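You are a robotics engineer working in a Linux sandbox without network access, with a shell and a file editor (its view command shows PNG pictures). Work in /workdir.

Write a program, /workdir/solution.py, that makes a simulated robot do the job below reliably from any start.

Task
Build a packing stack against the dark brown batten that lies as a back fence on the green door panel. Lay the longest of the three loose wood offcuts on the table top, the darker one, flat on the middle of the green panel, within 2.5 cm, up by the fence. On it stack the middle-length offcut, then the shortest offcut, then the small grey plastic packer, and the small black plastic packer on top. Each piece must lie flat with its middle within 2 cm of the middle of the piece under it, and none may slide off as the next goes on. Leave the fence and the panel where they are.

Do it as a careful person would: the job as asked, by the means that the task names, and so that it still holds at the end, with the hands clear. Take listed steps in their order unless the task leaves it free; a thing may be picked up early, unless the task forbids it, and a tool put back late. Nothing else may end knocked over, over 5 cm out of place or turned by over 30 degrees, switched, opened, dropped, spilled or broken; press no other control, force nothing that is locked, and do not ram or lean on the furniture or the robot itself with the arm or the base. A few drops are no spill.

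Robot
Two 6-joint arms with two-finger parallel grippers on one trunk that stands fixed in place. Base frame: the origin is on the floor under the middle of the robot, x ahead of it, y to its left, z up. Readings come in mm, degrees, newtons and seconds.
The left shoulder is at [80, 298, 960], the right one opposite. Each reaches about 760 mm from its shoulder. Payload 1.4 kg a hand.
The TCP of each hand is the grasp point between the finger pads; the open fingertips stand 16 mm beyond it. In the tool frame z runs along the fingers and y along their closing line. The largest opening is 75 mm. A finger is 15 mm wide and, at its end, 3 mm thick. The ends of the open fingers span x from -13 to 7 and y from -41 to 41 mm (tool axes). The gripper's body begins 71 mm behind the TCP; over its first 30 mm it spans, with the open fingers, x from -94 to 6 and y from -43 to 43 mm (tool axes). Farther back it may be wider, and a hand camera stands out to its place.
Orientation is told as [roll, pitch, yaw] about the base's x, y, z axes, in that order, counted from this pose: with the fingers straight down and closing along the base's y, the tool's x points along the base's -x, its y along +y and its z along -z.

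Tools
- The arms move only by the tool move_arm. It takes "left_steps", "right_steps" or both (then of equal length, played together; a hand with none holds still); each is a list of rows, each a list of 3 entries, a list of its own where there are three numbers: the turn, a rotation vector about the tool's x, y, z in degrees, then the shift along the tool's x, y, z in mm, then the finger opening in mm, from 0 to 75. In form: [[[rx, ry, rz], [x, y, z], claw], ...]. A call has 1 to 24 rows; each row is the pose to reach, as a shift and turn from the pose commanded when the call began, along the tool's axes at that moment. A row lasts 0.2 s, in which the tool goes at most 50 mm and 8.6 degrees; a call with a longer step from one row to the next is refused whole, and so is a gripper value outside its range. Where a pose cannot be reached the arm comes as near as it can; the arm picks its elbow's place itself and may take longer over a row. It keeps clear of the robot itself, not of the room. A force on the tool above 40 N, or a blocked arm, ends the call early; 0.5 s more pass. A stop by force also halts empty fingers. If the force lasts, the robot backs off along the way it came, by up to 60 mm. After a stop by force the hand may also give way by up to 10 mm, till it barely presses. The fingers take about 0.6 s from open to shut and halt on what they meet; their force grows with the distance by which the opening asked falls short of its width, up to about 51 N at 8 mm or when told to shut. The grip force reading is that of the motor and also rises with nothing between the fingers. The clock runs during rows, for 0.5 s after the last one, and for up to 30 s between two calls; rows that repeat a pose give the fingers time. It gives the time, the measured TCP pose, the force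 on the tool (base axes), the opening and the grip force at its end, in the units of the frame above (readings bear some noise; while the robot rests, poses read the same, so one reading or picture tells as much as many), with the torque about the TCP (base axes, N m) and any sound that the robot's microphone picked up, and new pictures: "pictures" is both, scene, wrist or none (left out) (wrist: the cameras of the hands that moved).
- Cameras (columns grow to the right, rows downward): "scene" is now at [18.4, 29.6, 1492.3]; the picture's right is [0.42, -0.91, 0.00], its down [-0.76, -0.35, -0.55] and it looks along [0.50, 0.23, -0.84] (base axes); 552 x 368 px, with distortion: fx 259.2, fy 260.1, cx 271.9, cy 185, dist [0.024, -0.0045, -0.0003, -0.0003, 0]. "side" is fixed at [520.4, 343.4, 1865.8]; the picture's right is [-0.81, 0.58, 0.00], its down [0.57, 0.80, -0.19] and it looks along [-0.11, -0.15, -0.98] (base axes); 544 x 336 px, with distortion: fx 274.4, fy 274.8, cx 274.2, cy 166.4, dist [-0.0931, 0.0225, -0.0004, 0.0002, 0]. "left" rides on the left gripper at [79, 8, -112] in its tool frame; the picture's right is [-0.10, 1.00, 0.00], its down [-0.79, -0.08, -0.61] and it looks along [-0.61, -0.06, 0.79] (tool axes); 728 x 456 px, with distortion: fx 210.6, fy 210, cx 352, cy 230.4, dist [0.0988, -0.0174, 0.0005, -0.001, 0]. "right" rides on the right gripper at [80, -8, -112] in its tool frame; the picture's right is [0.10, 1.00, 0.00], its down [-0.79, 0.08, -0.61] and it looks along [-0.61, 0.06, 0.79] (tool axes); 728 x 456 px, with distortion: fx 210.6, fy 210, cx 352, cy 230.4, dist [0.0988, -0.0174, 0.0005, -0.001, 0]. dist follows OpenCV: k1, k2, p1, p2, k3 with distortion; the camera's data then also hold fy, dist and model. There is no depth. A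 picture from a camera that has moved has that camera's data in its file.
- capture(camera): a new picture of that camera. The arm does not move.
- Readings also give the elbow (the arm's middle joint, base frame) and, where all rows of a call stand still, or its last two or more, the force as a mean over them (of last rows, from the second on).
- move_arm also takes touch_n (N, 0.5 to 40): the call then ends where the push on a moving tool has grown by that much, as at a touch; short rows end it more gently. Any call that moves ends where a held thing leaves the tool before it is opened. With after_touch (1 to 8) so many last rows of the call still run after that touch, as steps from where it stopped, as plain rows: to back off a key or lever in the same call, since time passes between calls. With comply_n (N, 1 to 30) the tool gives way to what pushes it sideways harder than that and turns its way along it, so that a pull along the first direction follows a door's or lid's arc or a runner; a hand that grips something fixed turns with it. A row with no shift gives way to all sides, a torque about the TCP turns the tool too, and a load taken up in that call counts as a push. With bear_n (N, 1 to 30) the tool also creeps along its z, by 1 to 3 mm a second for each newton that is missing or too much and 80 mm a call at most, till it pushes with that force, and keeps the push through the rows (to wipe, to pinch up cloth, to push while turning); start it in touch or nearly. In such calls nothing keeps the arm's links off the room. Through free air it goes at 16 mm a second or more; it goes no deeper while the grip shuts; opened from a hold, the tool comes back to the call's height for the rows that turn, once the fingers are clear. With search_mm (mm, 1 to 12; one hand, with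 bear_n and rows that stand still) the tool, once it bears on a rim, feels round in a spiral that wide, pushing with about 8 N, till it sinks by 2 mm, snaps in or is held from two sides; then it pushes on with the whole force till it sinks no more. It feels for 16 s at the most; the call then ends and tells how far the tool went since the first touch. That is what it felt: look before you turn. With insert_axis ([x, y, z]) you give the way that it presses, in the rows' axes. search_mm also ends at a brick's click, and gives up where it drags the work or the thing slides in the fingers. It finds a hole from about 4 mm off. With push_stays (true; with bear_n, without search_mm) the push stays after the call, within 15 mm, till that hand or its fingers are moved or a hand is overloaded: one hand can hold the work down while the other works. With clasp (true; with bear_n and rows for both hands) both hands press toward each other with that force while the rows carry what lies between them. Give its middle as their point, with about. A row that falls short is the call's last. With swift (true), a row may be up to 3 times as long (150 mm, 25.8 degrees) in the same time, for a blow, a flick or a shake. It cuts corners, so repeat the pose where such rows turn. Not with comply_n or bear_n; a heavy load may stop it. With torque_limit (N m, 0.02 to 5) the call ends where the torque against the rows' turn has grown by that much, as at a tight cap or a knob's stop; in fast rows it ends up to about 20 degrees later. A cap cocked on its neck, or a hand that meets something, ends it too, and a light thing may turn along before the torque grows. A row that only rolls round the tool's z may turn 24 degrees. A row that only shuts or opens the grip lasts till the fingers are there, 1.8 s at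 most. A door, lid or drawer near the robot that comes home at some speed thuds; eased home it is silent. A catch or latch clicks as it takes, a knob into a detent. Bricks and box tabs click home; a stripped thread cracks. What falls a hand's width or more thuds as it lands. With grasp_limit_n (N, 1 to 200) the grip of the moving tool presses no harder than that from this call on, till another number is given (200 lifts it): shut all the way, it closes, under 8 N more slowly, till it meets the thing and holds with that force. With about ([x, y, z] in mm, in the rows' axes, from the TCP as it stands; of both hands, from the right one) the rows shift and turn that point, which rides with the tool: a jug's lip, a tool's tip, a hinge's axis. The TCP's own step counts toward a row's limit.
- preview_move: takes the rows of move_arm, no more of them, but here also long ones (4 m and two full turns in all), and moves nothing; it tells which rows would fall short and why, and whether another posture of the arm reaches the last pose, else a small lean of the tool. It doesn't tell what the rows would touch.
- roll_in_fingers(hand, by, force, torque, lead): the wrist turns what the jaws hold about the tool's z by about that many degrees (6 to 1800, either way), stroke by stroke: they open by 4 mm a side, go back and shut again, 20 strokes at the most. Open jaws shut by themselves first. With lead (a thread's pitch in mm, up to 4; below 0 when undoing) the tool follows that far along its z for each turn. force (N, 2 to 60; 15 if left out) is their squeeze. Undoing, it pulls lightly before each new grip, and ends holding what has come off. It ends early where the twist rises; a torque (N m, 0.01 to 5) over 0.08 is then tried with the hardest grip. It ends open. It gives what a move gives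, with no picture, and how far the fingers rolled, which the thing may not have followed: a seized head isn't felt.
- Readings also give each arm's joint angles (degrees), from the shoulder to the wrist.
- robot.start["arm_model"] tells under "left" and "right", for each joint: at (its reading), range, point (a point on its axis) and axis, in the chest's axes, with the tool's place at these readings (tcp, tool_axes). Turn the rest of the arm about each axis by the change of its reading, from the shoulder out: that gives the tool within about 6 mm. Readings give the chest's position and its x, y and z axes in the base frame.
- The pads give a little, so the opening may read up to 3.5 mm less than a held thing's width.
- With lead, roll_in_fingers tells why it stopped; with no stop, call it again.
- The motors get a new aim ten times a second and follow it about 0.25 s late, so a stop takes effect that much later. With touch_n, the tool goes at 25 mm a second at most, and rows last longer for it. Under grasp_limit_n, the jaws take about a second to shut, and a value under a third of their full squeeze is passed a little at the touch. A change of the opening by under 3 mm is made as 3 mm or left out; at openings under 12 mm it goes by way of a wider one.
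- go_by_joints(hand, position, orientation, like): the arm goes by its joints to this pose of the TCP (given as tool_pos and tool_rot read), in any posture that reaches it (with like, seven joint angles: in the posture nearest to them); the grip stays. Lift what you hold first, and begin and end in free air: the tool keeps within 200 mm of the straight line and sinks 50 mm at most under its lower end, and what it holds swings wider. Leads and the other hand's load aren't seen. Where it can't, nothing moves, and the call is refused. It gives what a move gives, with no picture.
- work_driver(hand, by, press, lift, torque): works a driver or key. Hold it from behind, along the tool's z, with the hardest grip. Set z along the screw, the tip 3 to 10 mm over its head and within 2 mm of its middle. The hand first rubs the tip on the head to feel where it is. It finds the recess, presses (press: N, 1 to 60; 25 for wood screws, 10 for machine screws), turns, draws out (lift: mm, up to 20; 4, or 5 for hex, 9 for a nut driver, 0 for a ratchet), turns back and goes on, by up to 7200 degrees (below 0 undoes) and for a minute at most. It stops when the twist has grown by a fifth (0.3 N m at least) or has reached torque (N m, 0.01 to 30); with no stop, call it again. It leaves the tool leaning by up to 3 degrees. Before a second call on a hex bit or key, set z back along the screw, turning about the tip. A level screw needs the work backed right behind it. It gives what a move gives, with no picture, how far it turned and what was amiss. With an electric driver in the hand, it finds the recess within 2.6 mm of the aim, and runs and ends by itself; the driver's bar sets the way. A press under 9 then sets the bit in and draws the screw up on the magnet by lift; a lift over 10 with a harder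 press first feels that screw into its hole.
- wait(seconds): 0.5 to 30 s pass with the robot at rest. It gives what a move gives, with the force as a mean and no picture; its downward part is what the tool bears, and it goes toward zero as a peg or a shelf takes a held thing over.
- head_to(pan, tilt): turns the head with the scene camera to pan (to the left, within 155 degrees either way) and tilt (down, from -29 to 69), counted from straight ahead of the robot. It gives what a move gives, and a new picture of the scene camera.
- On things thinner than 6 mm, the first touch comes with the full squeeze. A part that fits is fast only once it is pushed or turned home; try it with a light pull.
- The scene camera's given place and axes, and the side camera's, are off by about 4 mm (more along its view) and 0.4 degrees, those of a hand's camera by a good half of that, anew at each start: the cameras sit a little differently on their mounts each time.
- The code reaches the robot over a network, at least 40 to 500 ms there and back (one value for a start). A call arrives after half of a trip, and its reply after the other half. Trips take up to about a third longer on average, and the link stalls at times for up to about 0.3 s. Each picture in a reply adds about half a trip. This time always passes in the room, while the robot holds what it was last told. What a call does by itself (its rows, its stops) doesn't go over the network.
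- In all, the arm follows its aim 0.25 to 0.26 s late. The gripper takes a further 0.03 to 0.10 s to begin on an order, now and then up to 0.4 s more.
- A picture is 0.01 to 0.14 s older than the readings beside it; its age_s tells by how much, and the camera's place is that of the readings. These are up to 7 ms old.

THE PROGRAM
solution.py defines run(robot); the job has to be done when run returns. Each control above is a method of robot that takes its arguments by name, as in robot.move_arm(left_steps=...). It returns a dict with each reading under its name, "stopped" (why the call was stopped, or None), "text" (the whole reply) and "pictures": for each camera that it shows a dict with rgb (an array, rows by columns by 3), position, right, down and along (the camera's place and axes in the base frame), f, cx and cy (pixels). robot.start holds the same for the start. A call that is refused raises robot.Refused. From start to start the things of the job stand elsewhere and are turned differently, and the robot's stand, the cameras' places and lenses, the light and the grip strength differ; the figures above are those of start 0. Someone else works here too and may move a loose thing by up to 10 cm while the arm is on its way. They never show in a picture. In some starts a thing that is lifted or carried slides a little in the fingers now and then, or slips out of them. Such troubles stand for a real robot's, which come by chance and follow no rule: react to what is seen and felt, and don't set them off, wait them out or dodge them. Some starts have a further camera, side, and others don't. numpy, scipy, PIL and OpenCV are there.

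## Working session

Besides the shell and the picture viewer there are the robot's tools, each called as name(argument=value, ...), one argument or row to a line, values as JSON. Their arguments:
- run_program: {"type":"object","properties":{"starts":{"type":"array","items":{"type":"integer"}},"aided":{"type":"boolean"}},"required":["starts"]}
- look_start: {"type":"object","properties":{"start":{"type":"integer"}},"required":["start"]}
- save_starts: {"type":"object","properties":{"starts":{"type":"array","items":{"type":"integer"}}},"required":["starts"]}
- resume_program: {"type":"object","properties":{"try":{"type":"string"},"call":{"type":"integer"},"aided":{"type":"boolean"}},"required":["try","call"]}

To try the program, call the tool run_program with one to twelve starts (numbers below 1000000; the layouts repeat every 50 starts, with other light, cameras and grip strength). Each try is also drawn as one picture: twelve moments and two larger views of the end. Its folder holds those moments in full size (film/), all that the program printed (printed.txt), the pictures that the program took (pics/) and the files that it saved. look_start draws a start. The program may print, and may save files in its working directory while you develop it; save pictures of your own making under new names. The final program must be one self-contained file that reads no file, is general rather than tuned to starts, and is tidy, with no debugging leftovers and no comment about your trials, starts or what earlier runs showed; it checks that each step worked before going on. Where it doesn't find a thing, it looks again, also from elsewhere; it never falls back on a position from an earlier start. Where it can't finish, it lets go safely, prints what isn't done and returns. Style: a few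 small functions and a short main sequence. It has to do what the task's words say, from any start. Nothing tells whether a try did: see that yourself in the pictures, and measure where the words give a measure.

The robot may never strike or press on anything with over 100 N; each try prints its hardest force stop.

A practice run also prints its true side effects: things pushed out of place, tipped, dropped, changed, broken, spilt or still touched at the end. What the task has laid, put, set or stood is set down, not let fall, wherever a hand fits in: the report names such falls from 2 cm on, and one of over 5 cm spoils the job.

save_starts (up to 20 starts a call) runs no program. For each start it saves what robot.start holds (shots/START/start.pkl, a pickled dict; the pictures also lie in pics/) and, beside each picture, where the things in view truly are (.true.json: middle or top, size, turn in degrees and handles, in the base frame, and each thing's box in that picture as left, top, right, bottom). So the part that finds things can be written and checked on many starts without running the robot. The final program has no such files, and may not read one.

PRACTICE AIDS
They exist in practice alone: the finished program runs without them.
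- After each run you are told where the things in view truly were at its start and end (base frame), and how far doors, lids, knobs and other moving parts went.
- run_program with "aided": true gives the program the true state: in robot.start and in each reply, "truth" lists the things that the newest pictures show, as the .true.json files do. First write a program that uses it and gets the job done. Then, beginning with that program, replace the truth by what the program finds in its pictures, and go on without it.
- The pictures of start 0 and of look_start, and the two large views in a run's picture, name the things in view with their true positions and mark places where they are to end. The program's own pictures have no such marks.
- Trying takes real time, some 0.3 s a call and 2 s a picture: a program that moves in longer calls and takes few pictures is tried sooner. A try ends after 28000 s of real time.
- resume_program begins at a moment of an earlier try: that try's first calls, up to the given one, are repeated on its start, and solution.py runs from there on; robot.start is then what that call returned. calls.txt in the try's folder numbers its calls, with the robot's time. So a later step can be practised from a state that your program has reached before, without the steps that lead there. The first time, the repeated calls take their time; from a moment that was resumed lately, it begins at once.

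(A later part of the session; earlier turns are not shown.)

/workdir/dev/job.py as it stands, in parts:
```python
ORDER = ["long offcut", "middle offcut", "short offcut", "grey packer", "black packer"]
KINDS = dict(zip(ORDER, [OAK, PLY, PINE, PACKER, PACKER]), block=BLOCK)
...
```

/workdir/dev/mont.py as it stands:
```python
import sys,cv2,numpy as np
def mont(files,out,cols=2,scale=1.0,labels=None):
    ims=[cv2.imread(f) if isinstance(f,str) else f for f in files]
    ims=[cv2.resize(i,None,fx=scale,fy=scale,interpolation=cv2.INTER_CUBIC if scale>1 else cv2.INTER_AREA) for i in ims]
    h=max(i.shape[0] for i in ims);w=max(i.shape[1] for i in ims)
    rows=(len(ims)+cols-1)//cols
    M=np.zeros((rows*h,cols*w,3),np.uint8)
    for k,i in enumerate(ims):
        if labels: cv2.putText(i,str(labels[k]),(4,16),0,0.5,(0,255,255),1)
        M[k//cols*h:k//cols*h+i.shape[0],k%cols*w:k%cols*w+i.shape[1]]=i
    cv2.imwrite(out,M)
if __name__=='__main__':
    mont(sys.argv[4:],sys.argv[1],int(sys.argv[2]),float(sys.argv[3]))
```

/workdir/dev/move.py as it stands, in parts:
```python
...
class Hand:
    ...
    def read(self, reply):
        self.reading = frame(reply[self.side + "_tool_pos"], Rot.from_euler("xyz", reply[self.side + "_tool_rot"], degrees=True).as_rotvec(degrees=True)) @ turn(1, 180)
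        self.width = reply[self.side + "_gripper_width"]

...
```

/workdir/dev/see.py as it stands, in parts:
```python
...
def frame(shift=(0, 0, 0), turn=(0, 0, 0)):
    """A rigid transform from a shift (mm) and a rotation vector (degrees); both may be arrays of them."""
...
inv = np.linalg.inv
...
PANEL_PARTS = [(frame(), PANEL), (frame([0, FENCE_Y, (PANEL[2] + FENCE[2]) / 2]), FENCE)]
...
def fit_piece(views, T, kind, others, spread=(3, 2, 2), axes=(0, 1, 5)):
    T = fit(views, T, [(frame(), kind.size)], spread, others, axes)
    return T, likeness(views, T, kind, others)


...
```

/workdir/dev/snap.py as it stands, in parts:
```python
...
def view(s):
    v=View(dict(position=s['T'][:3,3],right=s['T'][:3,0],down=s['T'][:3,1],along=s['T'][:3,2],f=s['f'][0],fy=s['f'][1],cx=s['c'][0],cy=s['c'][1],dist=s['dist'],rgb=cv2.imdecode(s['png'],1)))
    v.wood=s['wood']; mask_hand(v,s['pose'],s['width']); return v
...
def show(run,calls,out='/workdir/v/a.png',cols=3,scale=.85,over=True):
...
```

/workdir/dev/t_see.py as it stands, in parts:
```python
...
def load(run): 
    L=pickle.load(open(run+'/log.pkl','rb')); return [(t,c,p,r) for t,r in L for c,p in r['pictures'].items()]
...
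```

```bash
cd /workdir/dev; awk -F'[][ ]' '$2>=208 && $2<=313' /workdir/runs/013_start26/notes.txt | grep -vE "shades|panel|check" | cut -c1-150; python3 snap.py 013_start26
```

```text
[208 492] look right 0.69 [463.9 -84.4 935.7] [ 0.2  0.6 -0. ] [ 2.1 -0.5 -4.8] 3.75
[208 492] spot short offcut [0.9 1.1 0. ] 1.85 [1.47]
[208 492] LAID short offcut [468.7 -83.4 863.5] True
[208 492] moves grey packer [(inf, 'left', False), (14.2, 'right', False), (inf, 'left', True), (8.4, 'right', True)]
[208 492] aim 0.00 [ 656.2 -255.2  815.6] 0.00
[210 499] look right 0.67 [ 654.5 -252.2  877.9] [0.1 1.5 1.9] [ 4.6  2.6 -4.3] 4.16
[210 499] spot grey packer [-0.  -0.1  0. ] 90.06 [1.64, 0.1]
[210 499] aim 0.00 [ 656.2 -255.3  815.6] 0.00
[210 499] settle [-1.7  4.6 32.2] 0.26 lead [ 1.7 -2.7 -2.2]
[211 503] settle [ 1.1 -2.  -0.1] 0.50 lead [-3.7 -0.6 -8.6]
[212 504] settle [-1.4 -0.6 -3.6] 0.47 lead [-0.6  1.3  3.8]
[213 505] settle [-0.6  0.1 -3.2] 0.32 lead [1.6 1.  9. ]
[214 506] settle [ 0.3  0.8 -0.9] 0.24 lead [ 1.   0.2 10.1]
[215 506] look right 0.78 [ 656.7 -253.8  846.4] [-0.2 -2.2 -1. ] [ 4.4  0.5 -5.3] 4.46
[215 506] spot grey packer [-0.1  0.   0. ] 90.14 [1.51, 0.07]
[215 506] aim 0.00 [ 656.1 -255.3  815.6] 0.00
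[215 506] settle [ 0.3 -0.7 12.8] 0.35 lead [ 0.9 -0.5 10.4]
[216 510] settle [-0.6 -1.8 -0.3] 0.36 lead [-2.5  1.6 -9.1]
[217 511] settle [-1.2 -1.  -4. ] 0.24 lead [-0.8  2.7 -2.7]
[218 512] settle [-0.2  0.7  0.4] 0.10 lead [0.9 2.1 1. ]
[219 514] pressed [ 3.3  1.5 -2.6] way [ -46.5 -173.8    0. ] lead [ -2.5   1.3 -22.5]
[221 520] pulled [ -42.  -174.9   -2.6] 8.05
[224 523] look right 0.72 [ 614.3 -425.9  890.4] [ 1.1  4.1 -0. ] [ 5.9  7.1 -4.4] 4.94
[224 523] spot grey packer [  6.9 -14.5   0. ] 89.00 [0.2, 0.02, 0.02, 0.01]
[224 523] TROUBLE the grey packer is not where it was
[227 528] look right 0.75 [ 614.3 -419.3  917.2] [-0.2 -2.4  0.6] [ 5.6  4.7 -3.8] 5.04
[235 547] look left 0.76 [ 302.2  262.7 1071. ] [-0.9 -1.7  0.6] [-1.3  6.8  1.3] 1.41
[235 547] look left 0.79 [ 470.3  263.8 1049. ] [ 1.  -0.9 -0.6] [-0.2  5.8  0.7] 1.26
[241 564] look right 0.62 [ 300.6 -261.8 1072.9] [-1.4 -0.5  1.1] [-0.3  4.2 -3.6] 3.83
[241 564] look right 0.75 [ 466.4 -264.1 1052.1] [0.2 1.5 0.3] [ 0.1  6.1 -3.3] 3.81
[243 575] find_all grey packer [ 632.2 -261.6  805. ] 86.83 0.00 2.00
[243 575] moves grey packer [(inf, 'left', False), (13.2, 'right', False), (inf, 'left', True), (9.0, 'right', True)]
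[243 575] aim 0.00 [ 651.8 -263.7  815.6] 0.00
[246 608] look right 0.66 [ 655.  -265.2  880.9] [ 0.1 -4.2 -2. ] [-0.9 -0.6 -8.6] 4.33
[246 608] spot grey packer [ 0.4 -2.3  0. ] 86.40 [1.46, 0.09, 0.1]
[246 608] aim 0.00 [ 652.2 -266.1  815.6] 0.00
[246 608] settle [ 2.9 -3.2 31.3] 0.91 lead [-3.1  2.  -5.4]
[247 612] settle [-4.4 -1.5 -9. ] 1.02 lead [-0.8  3.1 -3.4]
[248 613] settle [-0.9  1.5 -0.2] 0.52 lead [1.7 1.9 2.7]
[249 614] settle [1.  1.2 1. ] 0.48 lead [ 0.  -0.8  1.3]
[250 615] settle [ 0.3 -0.8  0.8] 0.21 lead [-0.2 -0.   1.4]
[251 615] look right 0.78 [ 653.4 -266.   848.7] [-0.   2.4 -0.9] [-0.9  1.7 -9.5] 4.14
[251 615] spot grey packer [ 0.1 -0.2  0. ] 86.29 [1.5, 0.03, 0.03]
[251 615] aim 0.00 [ 652.2 -266.3  815.6] 0.00
[251 615] settle [ 1.1  2.8 15.2] 0.32 lead [-1.1 -0.9  1.1]
[252 619] settle [-2.2  1.5 -4.5] 0.54 lead [-2.1 -2.9 -8.3]
[253 620] settle [ 1.1 -1.1 -2.3] 0.46 lead [ 2.3 -0.9  7. ]
[254 622] settle [-1.4 -0.2 -2.4] 0.43 lead [ 3.4  0.2 10.5]
[255 623] settle [ 0.4 -0.9 -1.1] 0.23 lead [ 3.2  1.2 11.7]
[257 626] pressed [ 6.8  1.2 -2.3] way [ -52.3 -190.7    0. ] lead [ -4.5  -0.1 -13.4]
[259 632] pulled [ -49.9 -193.5   -1.7] 8.21
[262 636] look right 0.68 [ 602.5 -456.8  891.3] [-0.7  3.2 -0.8] [  0.    7.9 -11.1] 4.99
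[262 636] spot grey packer [-3.6  7.4  0. ] 91.45 [0.2, 0.02, 0.01, 0.02]
[262 636] TROUBLE the grey packer is not where it was
[265 640] look right 0.71 [ 601.2 -452.1  917.2] [-0.1 -1.6 -0.1] [ -0.1   6.2 -11.2] 5.09
[273 661] look left 0.75 [ 303.1  155.3 1069.1] [-0.2  0.8 -0.6] [-0.3  7.6  0.1] 1.26
[273 661] look left 0.78 [ 471.3  154.  1050.1] [ 0.3 -1.3 -0.6] [-0.2  6.  -0.5] 1.15
[279 680] look right 0.63 [ 302.1 -153.6 1069.7] [ 1.3 -3.1  2.1] [ 0.5 -0.3 -3.8] 3.52
[279 680] look right 0.75 [ 471.6 -154.4 1054.1] [0.2 2.4 0.3] [ 0.2  3.4 -3.7] 3.53
[281 691] find_all grey packer [ 632.6 -265.8  805. ] 85.18 0.00 1.99
[281 691] moves grey packer [(inf, 'left', False), (13.2, 'right', False), (inf, 'left', True), (9.4, 'right', True)]
[281 691] aim 0.00 [ 650.  -266.3  814.3] 0.00
[284 726] look right 0.77 [ 650.1 -265.   881.6] [ 1.8 -3.9 -0.3] [ 5.1 -0.4 -5.6] 4.26
[284 726] spot grey packer [ 0.1 -0.1  0. ] 85.18 [1.71, 0.02]
[284 726] aim 0.00 [ 650.1 -266.4  814.3] 0.00
[284 726] settle [ 1.7 -2.5 35.1] 0.66 lead [-0.1 -1.  -7.3]
[285 730] settle [-1.3 -0.6 -2. ] 0.43 lead [-1.9  1.1 -8.5]
[286 731] settle [-1.  -1.  -2.4] 0.28 lead [ 0.5  2.1 -1.5]
[287 732] settle [-0.2 -0.4 -0.6] 0.06 lead [1.5 2.7 2. ]
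[288 732] look right 0.79 [ 649.7 -265.5  845. ] [ 0.3 -0.3 -0.7] [ 5.4 -0.7 -6.2] 4.37
[288 732] spot grey packer [ 0.1 -0.   0. ] 85.12 [1.53, 0.08, 0.04]
[288 732] aim 0.00 [ 650.2 -266.4  814.3] 0.00
[288 732] settle [-0.2  0.6 13.1] 0.22 lead [1.6 1.4 2.7]
[289 736] settle [-0.5 -0.5 -0.8] 0.33 lead [-2.6  1.6 -8.1]
[290 737] pressed [ 4.1 -0.7 -2.1] way [ -52.  -193.1    0. ] lead [ -7.2   1.9 -29.9]
[292 744] pulled [ -51.6 -194.8   -2.8] 7.24
[295 748] look right 0.69 [ 598.6 -457.7  888.7] [ 0.7  5.3 -0.5] [ 6.4  7.4 -5.8] 5.04
[295 748] spot grey packer [ 42.4 101.8   0. ] 7.33 [0.18, 0.23, 0.14, 0.17]
[295 748] TROUBLE the grey packer is not where it was
[298 752] look right 0.74 [ 600.3 -451.9  916.3] [-0.4 -1.6  0.6] [ 6.1  5.8 -5.2] 5.15
[305 770] look left 0.74 [ 302.3  312.8 1069.3] [-1.6  1.8  1.6] [-1.7  6.9  1.1] 1.47
[305 770] look left 0.75 [ 466.7  319.6 1048.3] [ 1.4  0.8 -0.3] [-0.3  7.7  0.8] 1.55
[311 786] look right 0.60 [ 301.4 -312.1 1074.4] [-2.1 -0.5  1.6] [-0.5  7.  -3.9] 4.06
[311 786] look right 0.70 [ 467.4 -314.5 1054.4] [ 0.8 -1.5  0.5] [ 0.2  5.4 -3.3] 4.20
[313 796] find_all grey packer [ 620.2 -339.6  805. ] 70.42 0.00 1.86
[313 796] moves grey packer [(inf, 'left', False), (4.9, 'right', False)]
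[313 796] aim 3.04 [ 617.3 -346.   815.9] 64.00
9  oak[458,238,809,-90,0] sma[465,-93,808,2,0] ply[643,269,809,-90,0] pin[385,-310,809,-90,0] pac[634,-262,805,-90,0] pac[560,-304,805,-90,0] old[463,-32,833,2,0]
15  san[419,-510,815,-160,0]
31  oak[455,238,835,-90,1]
34  oak[465,-86,881,1,2]
44  oak[464,-88,842,2,3]
56  oak[468,-90,825,2,0]
75  ply[555,267,809,-92,0]
93  ply[554,267,834,-92,0]
96  ply[464,-86,883,1,2]
100  ply[465,-90,864,2,3]
108  ply[464,-90,844,2,0]
126  pin[384,-310,838,-90,0]
130  pin[392,-307,809,-95,0]
161  pin[390,-307,809,-93,0]
190  pin[388,-307,837,-93,0]
193  pin[465,-96,897,-177,1]
198  pin[465,-90,880,-178,0]
208  ply[465,-90,844,2,0] pin[466,-89,863,-178,0]
224  pac[630,-270,805,-94,0]
262  pac[630,-272,805,-95,0]
295  pac[618,-345,805,-110,0]
329  pac[621,-346,837,-111,2]
332  pac[472,-95,910,-176,1]
337  pac[467,-88,897,-178,2]
347  pin[467,-89,863,-178,0] pac[471,-89,878,-178,0]
359  pac[561,-304,834,-90,0]
362  pac[474,-92,918,-176,1]
365  pac[473,-87,905,-177,1]
371  pac[472,-88,888,-177,0]
```

```bash
cd /workdir/dev; awk -F'[][ ]' '$2>=50 && $2<=73' /workdir/runs/013_start20/notes.txt | grep -vE "shades|panel|check" | cut -c1-150; python3 snap.py 013_start20; cat /workdir/runs/013_start26/printed.txt | tail -20; ls /workdir/runs/013_start26
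```

```text
[50 136] look left 0.70 [474.1 -39.9 897.7] [-2.  -0.8  1.2] [ 8.1 12.2 -6.1] 4.82
[50 136] spot long offcut [-2. -0.  0.] -70.59 [1.11]
[50 136] LAID long offcut [473.6 -46.2 825.5] True
[50 136] moves middle offcut [(0.8, 'left', False), (inf, 'right', False)]
[50 136] aim 0.00 [535.  247.1 818.8] 70.00
[52 141] look left 0.66 [536.8 247.3 881.2] [ 2.9 -2.   4. ] [ 6.1  6.  -1.5] 3.96
[52 141] spot middle offcut [0.4 0.9 0. ] 90.19 [1.7, 0.22, 0.2]
[52 141] aim 0.00 [535.4 248.  818.8] 70.00
[52 141] settle [ 4.3 -2.7 25.5] 1.02 lead [-1.3  0.6  6.6]
[53 145] settle [-0.7  0.1  1.4] 0.44 lead [0.2 0.4 5.1]
[54 145] look left 0.64 [534.8 247.5 861.1] [-0.2  0.2 -0. ] [ 5.9  6.1 -1.5] 3.89
[54 145] spot middle offcut [0.1 0.8 0. ] 90.30 [0.53, 0.06, 0.05]
[54 145] TROUBLE the middle offcut is not where it was
[57 150] look left 0.59 [532.7 247.6 920.4] [0.6 0.4 0.6] [ 6.5  6.6 -0.9] 3.86
[65 171] look left 0.65 [ 302.6  154.2 1073. ] [-4.7  0.6  0.8] [ 2.3 11.4 -0.3] 5.08
[65 171] look left 0.73 [ 464.8  153.4 1052.4] [ 1.2 -2.3 -0.4] [ 2.1  8.  -0.7] 5.12
[71 191] look right 0.66 [ 300.8 -153.6 1070.4] [-2.6 -2.3 -1.3] [ 4.3 -0.3  1.8] 2.04
[71 191] look right 0.73 [ 467.2 -156.7 1051. ] [1.4 3.6 0.3] [4.5 3.3 2. ] 1.94
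[73 203] find_all middle offcut [588.3 194.9 809.5] 90.39 0.00 1.14
[73 203] moves middle offcut [(2.2, 'left', False), (inf, 'right', False)]
[73 203] aim 0.88 [587.8 199.9 819.9] 70.00
9  oak[455,305,809,-90,0] sma[473,-49,808,109,0] ply[530,236,809,-90,0] pin[364,-331,809,-90,0] pac[686,-257,805,-90,0] pac[780,-256,805,-90,0] old[415,-69,833,109,0]
15  san[499,-510,815,-160,0]
30  oak[453,305,836,-90,1]
33  oak[470,-42,881,111,2]
38  oak[468,-50,842,109,0]
50  oak[468,-51,825,109,0] old[414,-70,833,110,0]
54  ply[582,188,809,-90,0]
90  ply[581,189,809,-91,0]
122  ply[580,188,843,-91,1]
124  ply[466,-48,873,-72,1]
130  ply[466,-53,859,-71,1]
139  oak[468,-50,825,109,0] ply[466,-53,844,-71,0]
160  pin[357,-330,837,-90,1]
164  pin[464,-48,899,109,1]
172  pin[461,-54,879,109,1]
182  oak[469,-50,825,109,0] ply[467,-53,844,-71,0] pin[463,-53,863,109,0]
201  pac[544,-255,805,-93,0]
222  pac[540,-256,831,-93,0]
225  pac[459,-50,907,109,0]
229  pac[459,-50,895,110,0]
241  ply[467,-52,844,-71,0] pac[461,-54,878,109,0]
259  pac[610,-254,805,-91,0] old[413,-70,833,109,0]
278  pac[552,-240,805,-92,0]
299  pac[544,-239,829,-92,1]
301  pac[453,-53,919,-71,1]
307  pac[459,-53,907,-71,0]
319  pin[464,-52,863,109,0] pac[461,-53,878,109,0] pac[459,-53,888,-71,0]
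the right arm stopped: stopped in row 5 (right hand): the held thing left the tool; the commanded pose is now the measured one
the right arm stopped: stopped in row 5 (right hand): the held thing left the tool; the commanded pose is now the measured one
the grey packer is not where it was
the grey packer is not where it was
the grey packer is not where it was
The stack is built.
calls.txt
film
film.png
log.pkl
notes.txt
pics
printed.txt
scenes.pkl
snap.pkl
solution.py
```

```bash
cd /workdir/dev; export OMP_NUM_THREADS=1 OPENBLAS_NUM_THREADS=1; tail -32 /workdir/runs/013_start19/notes.txt | grep -v "^ " | cut -c1-170; python3 - <<'E'
import pickle,numpy as np
for run,rng in (('013_start19',range(26,31)),('013_start26',range(122,131)),('013_start26',range(155,161)),('013_start6',range(198,206))):
    st,L=pickle.load(open(f'/workdir/runs/{run}/log.pkl','rb'))
    print(run)
    for i in rng:
        if i>=len(L): break
        n,k,r=L[i]
        s='left' if 'left_steps' in k or k.get('camera')=='left' else 'right'
        print(i+1,n,len(k.get(s+'_steps',[])),round(r.get('clock',0),1),r.get(s+'_tool_pos'),r.get(s+'_gripper_width'),r.get(s+'_grasp_force'),(r['stopped'] or '')[:40], [l for l in r['text'].split('\n') if 'sound' in l or 'hear' in l])
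E
```

```text
<run_path>.Trouble: the left arm stopped: stopped in row 5 (left hand): the held thing left the tool; the commanded pose is now the measured one

During handling of the above exception, another exception occurred:

Traceback (most recent call last):
<run_path>.Trouble: the left arm stopped: stopped in row 1 (left hand): the held thing left the tool; the commanded pose is now the measured one

[31 109] real time 277.58
013_start19
27 move_arm 2 102.8 [554.6, 217.3, 820.1] 70.0 0.0  []
28 move_arm 1 104.0 [553.9, 217.6, 819.7] 70.0 0.1  []
29 move_arm 3 105.6 [553.7, 216.5, 820.6] 41.2 58.6  []
30 move_arm 5 108.2 [552.0, 216.5, 845.8] 0.0 45.5 stopped in row 5 (left hand): the held t []
31 move_arm 1 109.0 [552.0, 216.6, 845.8] 0.0 45.6 stopped in row 1 (left hand): the held t []
013_start26
123 move_arm 1 258.5 [388.1, -310.5, 820.0] 70.0 0.1  []
124 move_arm 3 260.2 [387.7, -310.3, 820.0] 41.2 56.5  []
125 move_arm 5 261.8 [386.5, -311.1, 848.4] 41.2 55.8  []
126 capture 0 0 None None None  []
127 move_arm 24 264.9 [403.4, -296.2, 861.7] 0.0 43.2 stopped in row 5 (right hand): the held  []
128 move_arm 1 265.8 [403.3, -296.2, 861.7] 0.0 43.1  []
129 move_arm 7 267.9 [403.0, -297.1, 919.2] 0.0 43.3  []
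130 capture 0 0 None None None  []
131 move_arm 7 270.9 [404.3, -296.2, 972.6] 0.0 42.8  []
013_start26
156 move_arm 1 365.0 [396.4, -309.1, 821.1] 70.0 0.1  []
157 move_arm 3 366.6 [396.5, -308.8, 821.1] 41.2 55.9  []
158 move_arm 5 368.5 [395.7, -309.7, 851.6] 0.0 27.4 stopped in row 5 (right hand): the held  []
159 move_arm 1 369.3 [395.6, -309.3, 851.2] 0.0 27.1  []
160 move_arm 9 371.8 [395.0, -309.9, 921.5] 0.0 27.9  []
161 capture 0 0 None None None  []
013_start6
199 move_arm 1 371.1 [574.8, -328.4, 820.1] 63.7 0.1  []
200 move_arm 3 372.6 [574.7, -328.1, 819.6] 35.2 53.4  []
201 move_arm 5 374.2 [575.3, -329.1, 852.9] 35.2 53.6  []
202 capture 0 0 None None None  []
203 move_arm 24 378.0 [563.3, -251.5, 864.7] 0.0 40.8 stopped in row 10 (right hand): the held []
204 move_arm 1 378.8 [563.3, -251.6, 864.8] 0.0 40.3  []
205 move_arm 7 380.7 [564.6, -251.3, 936.2] 0.0 40.8  []
206 capture 0 0 None None None  []
```

View /workdir/runs/013_start19/film.png

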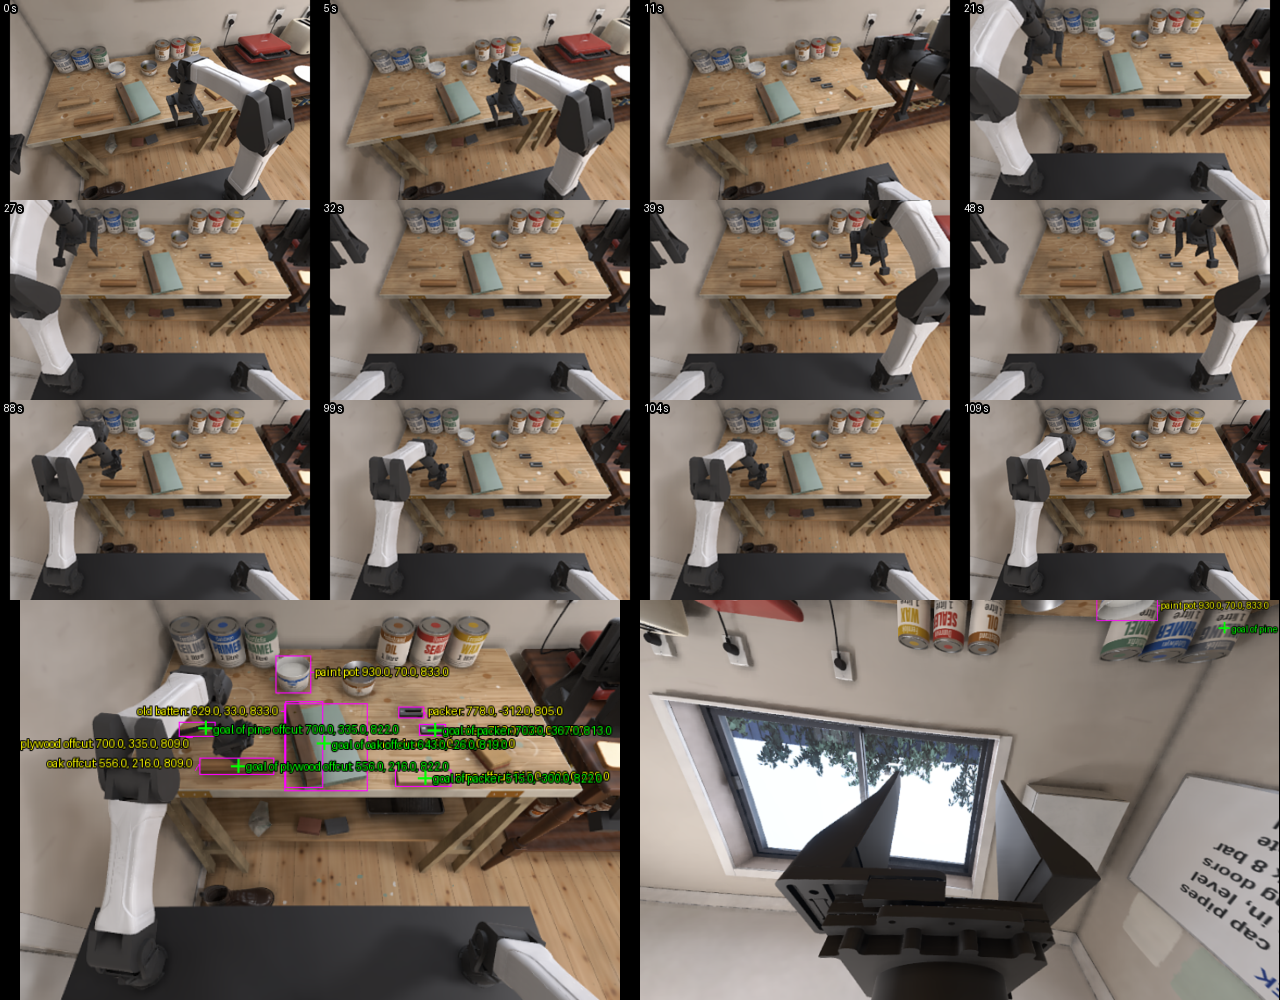

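```bash
cd /workdir/dev; export OMP_NUM_THREADS=1 OPENBLAS_NUM_THREADS=1; cat > t_under.py <<'E'
import sys,re
from snap import *
np.set_printoptions(precision=1,suppress=True)
for run in sys.argv[1:]:
    S=load(run); notes=open(f'/workdir/runs/{run}/notes.txt').read()
    for m in re.finditer(r'\[(\d+) \d+\] LAID (\w+ \w+) .* True',notes):
        c,name=int(m[1]),m[2]
        s=next(s for s in S if s['call']==c); v=view(s); P=dict(s['pieces'])
        def boxes(w): return [(s['panel']@A,sz) for A,sz in PANEL_PARTS]+[(T,KINDS[n].size) for n,T in P.items() if n!=w]
        out=''
        for n in ORDER[:ORDER.index(name)+1][::-1]:
            T,sc=fit_piece([v],P[n],KINDS[n],boxes(n),(4,2,1.5))
            d=(inv(P[n])@T)[:2,3]; P[n]=T
            out+=' | %s %.2f %s'%(n[:3],sc,d)
        print(run[4:],c,out)
E
python3 t_under.py 013_start0 013_start3 013_start6 013_start20 013_start26
```

```text
start0 52  | lon 1.48 [ 1.6 -0.7]
start0 93  | mid 1.73 [ 1.  -1.3] | lon 0.15 [ 8. -1.]
start0 125  | sho 1.11 [1.7 0.6] | mid 0.09 [0. 0.] | lon 0.00 [0. 0.]
start0 178  | gre 1.67 [0.4 1. ] | sho 0.99 [0.3 3.7] | mid 0.00 [-1.8 -0.9] | lon 0.00 [0. 0.]
start0 232  | bla 1.51 [0.1 1. ] | gre 0.00 [-0.4  4.8] | sho 0.63 [-0.2  2.4] | mid 0.33 [-13.3  -0.7] | lon 0.00 [0. 0.]
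start3 45  | lon 1.20 [ 1.4 -0.6]
start3 77  | mid 1.44 [ 1.4 -0.2] | lon 0.56 [0. 0.]
start3 109  | sho 0.98 [-1.2 -0.8] | mid 0.56 [0. 0.] | lon 0.00 [0. 0.]
start3 140  | gre 1.56 [ 1.  -1.7] | sho 1.02 [-6.8  0.3] | mid 0.00 [0. 0.] | lon 0.00 [0. 0.]
start3 170  | bla 1.63 [1.3 1.1] | gre 0.00 [ 0.2 -0.1] | sho 0.94 [-11.3   0.4] | mid 0.00 [0. 0.] | lon 0.00 [0. 0.]
start6 55  | lon 1.24 [ 4.3 -0.5]
start6 87  | mid 1.36 [ 2.6 -0.4] | lon 0.00 [0. 0.]
start6 126  | sho 1.60 [ 0.2 -0.6] | mid 0.00 [0. 0.] | lon 0.00 [0. 0.]
start6 171  | gre 1.48 [1.7 5.1] | sho 1.38 [-1.6  6.1] | mid 0.00 [ 1.4 -4.1] | lon 0.00 [ 8.6 -3. ]
start6 252  | bla 1.59 [-0.6  0.2] | gre 0.98 [-7.1  2.1] | sho 0.00 [-2.5  5.4] | mid 0.00 [-17.3  -1.8] | lon 0.00 [0. 0.]
start20 50  | lon 1.01 [-0.8 -1.9]
start20 139  | mid 1.37 [-1.8  3.4] | lon 0.00 [-5.6 -0.8]
start20 182  | sho 1.78 [-1.2 -1.4] | mid 0.54 [1.8 0.1] | lon 0.30 [-0.6 -1.1]
start20 241  | gre 1.52 [ 0.6 -1.8] | sho 1.30 [-0.2  0.1] | mid 0.57 [1.9 0.8] | lon 0.30 [-0.5 -4.3]
start20 319  | bla 1.63 [1.9 1.3] | gre 0.00 [6.3 1.5] | sho 1.15 [-0.4  0.2] | mid 0.57 [2.  0.1] | lon 0.30 [-0.5 -3.1]
start26 56  | lon 1.32 [-0.5  0.9]
start26 108  | mid 1.20 [ 3. -0.] | lon 0.00 [ 0. -0.]
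start26 208  | sho 1.37 [0.9 1.1] | mid 1.12 [1.3 0.5] | lon 0.00 [ 0. -0.]
start26 347  | gre 1.54 [2.4 0.1] | sho 1.36 [-2.2  1.2] | mid 0.00 [-6.3 -1. ] | lon 0.00 [ 0. -0.]
start26 371  | bla 1.37 [0.3 0.7] | gre 0.00 [ 0.  -0.4] | sho 1.19 [0.9 2.3] | mid 0.69 [ 4.5 -3.9] | lon 0.00 [ 5.8 -1.4]
```

```bash
cd /workdir/dev; export OMP_NUM_THREADS=1 OPENBLAS_NUM_THREADS=1; grep -h "check" /workdir/runs/013_start{6,26,20}/notes.txt | awk '{ $2=""; print}' | grep -vE " 80[59]\.| 815\." | cut -c1-80; cat > t_under2.py <<'E'
import sys,re
from snap import *
np.set_printoptions(precision=1,suppress=True)
for run in sys.argv[1:]:
    S=load(run); notes=open(f'/workdir/runs/{run}/notes.txt').read()
    for m in list(re.finditer(r'\[(\d+) \d+\] panel',notes))[1:]:
        c=int(m[1])
        ss=[s for s in S if s['call']<=c][-4:]; vs=[view(s) for s in ss]; s=ss[-1]; P=dict(s['pieces'])
        def boxes(w): return [(s['panel']@A,sz) for A,sz in PANEL_PARTS]+[(T,KINDS[n].size) for n,T in P.items() if n!=w]
        out=''
        for n in [n for n in ORDER if n in P and P[n][2,3]>820][::-1]:
            res=[]
            for off in ((0,0),(8,0),(-8,3)):
                T,sc=fit_piece(vs,P[n]@frame([*off,0]),KINDS[n],boxes(n),(4,2,1.5))
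                res.append((inv(P[n])@T)[:2,3])
            out+=' | %s %.2f %s'%(n[:3],sc,np.array(res).ravel())
        print(run[4:],c,out)
E
python3 t_under2.py 013_start6 013_start20 013_start26
```

```text
[222  check grey packer [540.1 3.3 878. ] 1.73
[145  check middle offcut [466.6 -84.6 844.5] 1.54
[176  check middle offcut [466.9 -85.1 844.5] 1.51
[243  check short offcut [468.3 -83.3 863.5] 1.65
[281  check short offcut [468. -83.3 863.5] 1.71
[313  check short offcut [468.4 -83.3 863.5] 1.61
[73  check long offcut [474. -46.4 825.5] 1.17
[106  check long offcut [474. -46.8 825.5] 1.35
start6 222  | gre 1.68 [ 0.6 -0.7  0.6 -0.7  0.6 -0.7] | sho 1.29 [0.8 5.9 0.8 5.9 0.8 6. ] | mid 0.98 [-1.4 -4.8 -1.2 -4.  -1.1  0. ] | lon 0.74 [-0.3 -0.  -0.2 -0.4 -0.2  0.8]
start20 73  | lon 1.32 [0.2 0.5 0.2 0.5 0.2 0.5]
start20 106  | lon 1.43 [ 0.6 -0.1  0.5 -0.1  0.5 -0.1]
start26 145  | mid 1.56 [-2.1 -0.1 -2.1 -0.1 -2.  -0.1] | lon 0.35 [-1.6 -4.5 -1.6 -4.5 -2.  -0.3]
start26 176  | mid 1.52 [-0.2  0.5  0.2  0.3 -0.2  0.5] | lon 0.73 [-1.8 -0.5 -1.8 -0.5 -1.8 -0.5]
start26 243  | sho 1.57 [-0.3  0.1 -0.3  0.1 -1.  -0.1] | mid 1.05 [ 0.3 -1.3  0.2 -1.3  0.4 -1.4] | lon 0.86 [-1.9 -0.8 -1.9 -0.7 -1.9 -0.7]
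start26 281  | sho 1.64 [-0.3  0.1 -0.3  0.1 -0.5  0.1] | mid 1.28 [ 0.2 -0.2  0.6 -4.5  0.1 -0.2] | lon 1.04 [-1.5 -5.2 -1.5 -5.2 -2.   0.1]
start26 313  | sho 1.54 [0.4 0.1 0.5 0.4 0.4 0.2] | mid 0.96 [ 0.3 -1.6  0.3 -1.6  0.2 -1.6] | lon 0.77 [-1.9 -1.  -1.9 -0.9 -1.9 -0.9]
```

```bash
cd /workdir/dev; export OMP_NUM_THREADS=1 OPENBLAS_NUM_THREADS=1; python3 snap.py 013_start6; awk -F'[][ ]' '$2>=152 && $2<=171' /workdir/runs/013_start6/notes.txt | cut -c1-150
```

```text
9  oak[481,364,809,-90,0] sma[548,4,808,91,0] ply[592,334,809,-90,0] pin[354,-143,809,-90,0] pac[619,-211,805,-90,0] pac[723,-294,805,-90,0] old[487,3,833,91,0] san[450,-443,815,-160,0]
33  oak[479,364,835,-90,0]
36  oak[541,8,889,91,7]
43  oak[544,1,847,90,6]
55  oak[543,1,825,90,0] old[486,3,833,91,0]
71  ply[590,334,839,-90,6]
74  ply[541,6,893,90,8]
78  ply[544,-1,860,91,6]
87  ply[543,-2,844,91,0]
103  pin[353,-144,837,-90,0]
106  pin[541,-4,895,-90,4]
114  pin[542,-1,874,-89,3]
126  oak[544,1,825,90,0] ply[543,-1,844,91,0] pin[544,-1,863,-89,0]
139  pac[563,-210,805,-92,0]
157  pac[563,-209,830,-93,0]
159  pac[542,-4,905,-89,5]
164  pac[544,2,899,-89,7]
171  pin[538,-1,863,-91,0] pac[539,1,878,-91,0]
184  pac[569,-335,805,-90,0]
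202  pac[572,-335,839,-90,0]
206  pac[561,-274,805,-61,0]
237  pac[562,-274,832,-61,0]
240  pac[533,-2,916,85,3]
245  pac[538,3,908,88,2]
252  pac[540,2,888,87,0]
[152 295] settle [0.7 0.  1.9] 0.12 lead [-3.5  0.8 -9.9]
[153 296] grasp at [0.7 0.  1.8] 0.12
[155 298] width 34.90
[157 300] look right 0.76 [ 564.1 -215.4  843.4] [ 0.1 -0.8 -1.9] [ 0.3  3.9 -8.2] 3.86
[157 300] load -1.82 5.64 0.80 0.96
[157 300] destination [545.    0.4 878. ] 90.68
[157 300] aim 0.46 [544.4  -7.1 891.4] 52.00
[159 304] look right 0.73 [544.6  -8.5 918.2] [-2.7 -2.8 -1.8] [  1.8  -2.4 -12. ] 4.22
[159 304] load -1.78 5.44 1.00 0.96
[159 304] aim 0.57 [543.7  -7.1 892.3] 52.00
[159 304] settle [-1.8 -4.2 -1.9] 1.44 lead [-0.   1.2 11.4]
[160 306] settle [-0.8 -0.3 -1.6] 0.16 lead [ 0.3  1.5 -3.5]
[160 306] settle [-0.8 -0.3  6.4] 0.16 lead [ 0.3  1.5 -3.5]
[161 307] settle [-2.6 -0.8 -8.4] 1.39 lead [ 0.5  1.1 -2.4]
[162 308] settle [-0.5 -0.8 -5.4] 0.65 lead [ 1.5  2.  11.7]
[163 309] settle [-0.1  0.6  1.4] 0.49 lead [ 1.7  1.5 10.7]
[164 309] look right 0.76 [544.4  -7.1 911. ] [-0.4  1.3 -0.4] [  1.5  -1.1 -12.4] 4.22
[164 309] load 1.25 1.00 1.08 1.10
[164 309] aim 0.57 [543.7  -7.1 892.3] 52.00
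[164 309] settle [ 0.2  1.3 12.3] 0.66 lead [ 0.9  2.2 11.3]
[165 311] settle [-2.1  0.9  2.4] 0.21 lead [ 1.1 -0.1 -1.4]
[166 312] settle [-0.1  0.7  0.5] 0.14 lead [ 1.8 -1.  -5.5]
[166 312] settle [-0.1  0.7  8.5] 0.14 lead [ 1.8 -1.  -5.5]
[167 313] settle [-0.4  0.5 -0.5] 0.29 lead [-0.2 -2.6 -8.6]
[167 313] release at [-0.4  0.5 -2.5] 0.29 False
[171 318] look right 0.70 [544.4  -6.5 952.8] [-1.4  0.4  0.2] [  0.1  -0.6 -12.3] 4.15
[171 318] spot grey packer [-5.1  1.7  0. ] 89.34 [1.58]
[171 318] LAID grey packer [539.4   2.7 878. ] True
[171 318] moves black packer [(inf, 'left', False), (inf, 'right', False), (inf, 'left', True), (8.9, 'right', True)]
[171 318] aim 0.06 [ 739.3 -290.8  813. ] 0.00
```

```bash
cd /workdir/dev; export OMP_NUM_THREADS=1 OPENBLAS_NUM_THREADS=1; cat > calls.py <<'E'
import pickle,sys,numpy as np
np.set_printoptions(precision=1,suppress=True)
run,a,b=sys.argv[1],int(sys.argv[2]),int(sys.argv[3])
st,L=pickle.load(open(f'/workdir/runs/{run}/log.pkl','rb'))
for i in range(a-1,min(b,len(L))):
    n,k,r=L[i]
    s='left' if 'left_steps' in k or k.get('camera')=='left' else 'right'
    if n!='move_arm': print(i+1,n); continue
    print(i+1,s[0],len(k.get(s+'_steps',[])),r.get(s+'_tool_pos'),r.get(s+'_tool_rot'),'w',r.get(s+'_gripper_width'),'F',r.get(s+'_force'),(r['stopped'] or '')[:50])
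E
python3 calls.py 013_start6 163 171; python3 - <<'E'
from snap import *
show('013_start6',[157,164,171],over=False,cols=2,scale=1)
E
```

```text
163 r 2 [541.7, -4.0, 923.7] [-10.5, -40.5, 96.0] w 34.9 F [3.9, 1.1, -1.5] 
164 capture
165 r 3 [540.2, -5.0, 913.1] [-9.8, -40.3, 95.4] w 34.9 F [0.5, -0.3, 0.4] 
166 r 2 [542.2, -5.2, 911.2] [-9.8, -40.4, 95.1] w 34.9 F [-7.2, -3.0, -0.9] 
167 r 3 [541.9, -5.4, 902.1] [-9.4, -40.4, 95.0] w 34.9 F [-6.6, -1.7, 2.2] 
168 r 1 [541.6, -4.7, 903.1] [-9.5, -40.4, 95.0] w 34.9 F [-1.0, 0.1, 0.7] 
169 r 3 [542.5, -4.0, 904.1] [-9.9, -40.6, 95.3] w 51.8 F [1.7, -0.1, 1.5] 
170 r 8 [542.2, -4.7, 965.8] [-10.9, -40.9, 96.0] w 51.8 F [-9.0, -3.1, -3.2] 
171 capture
```

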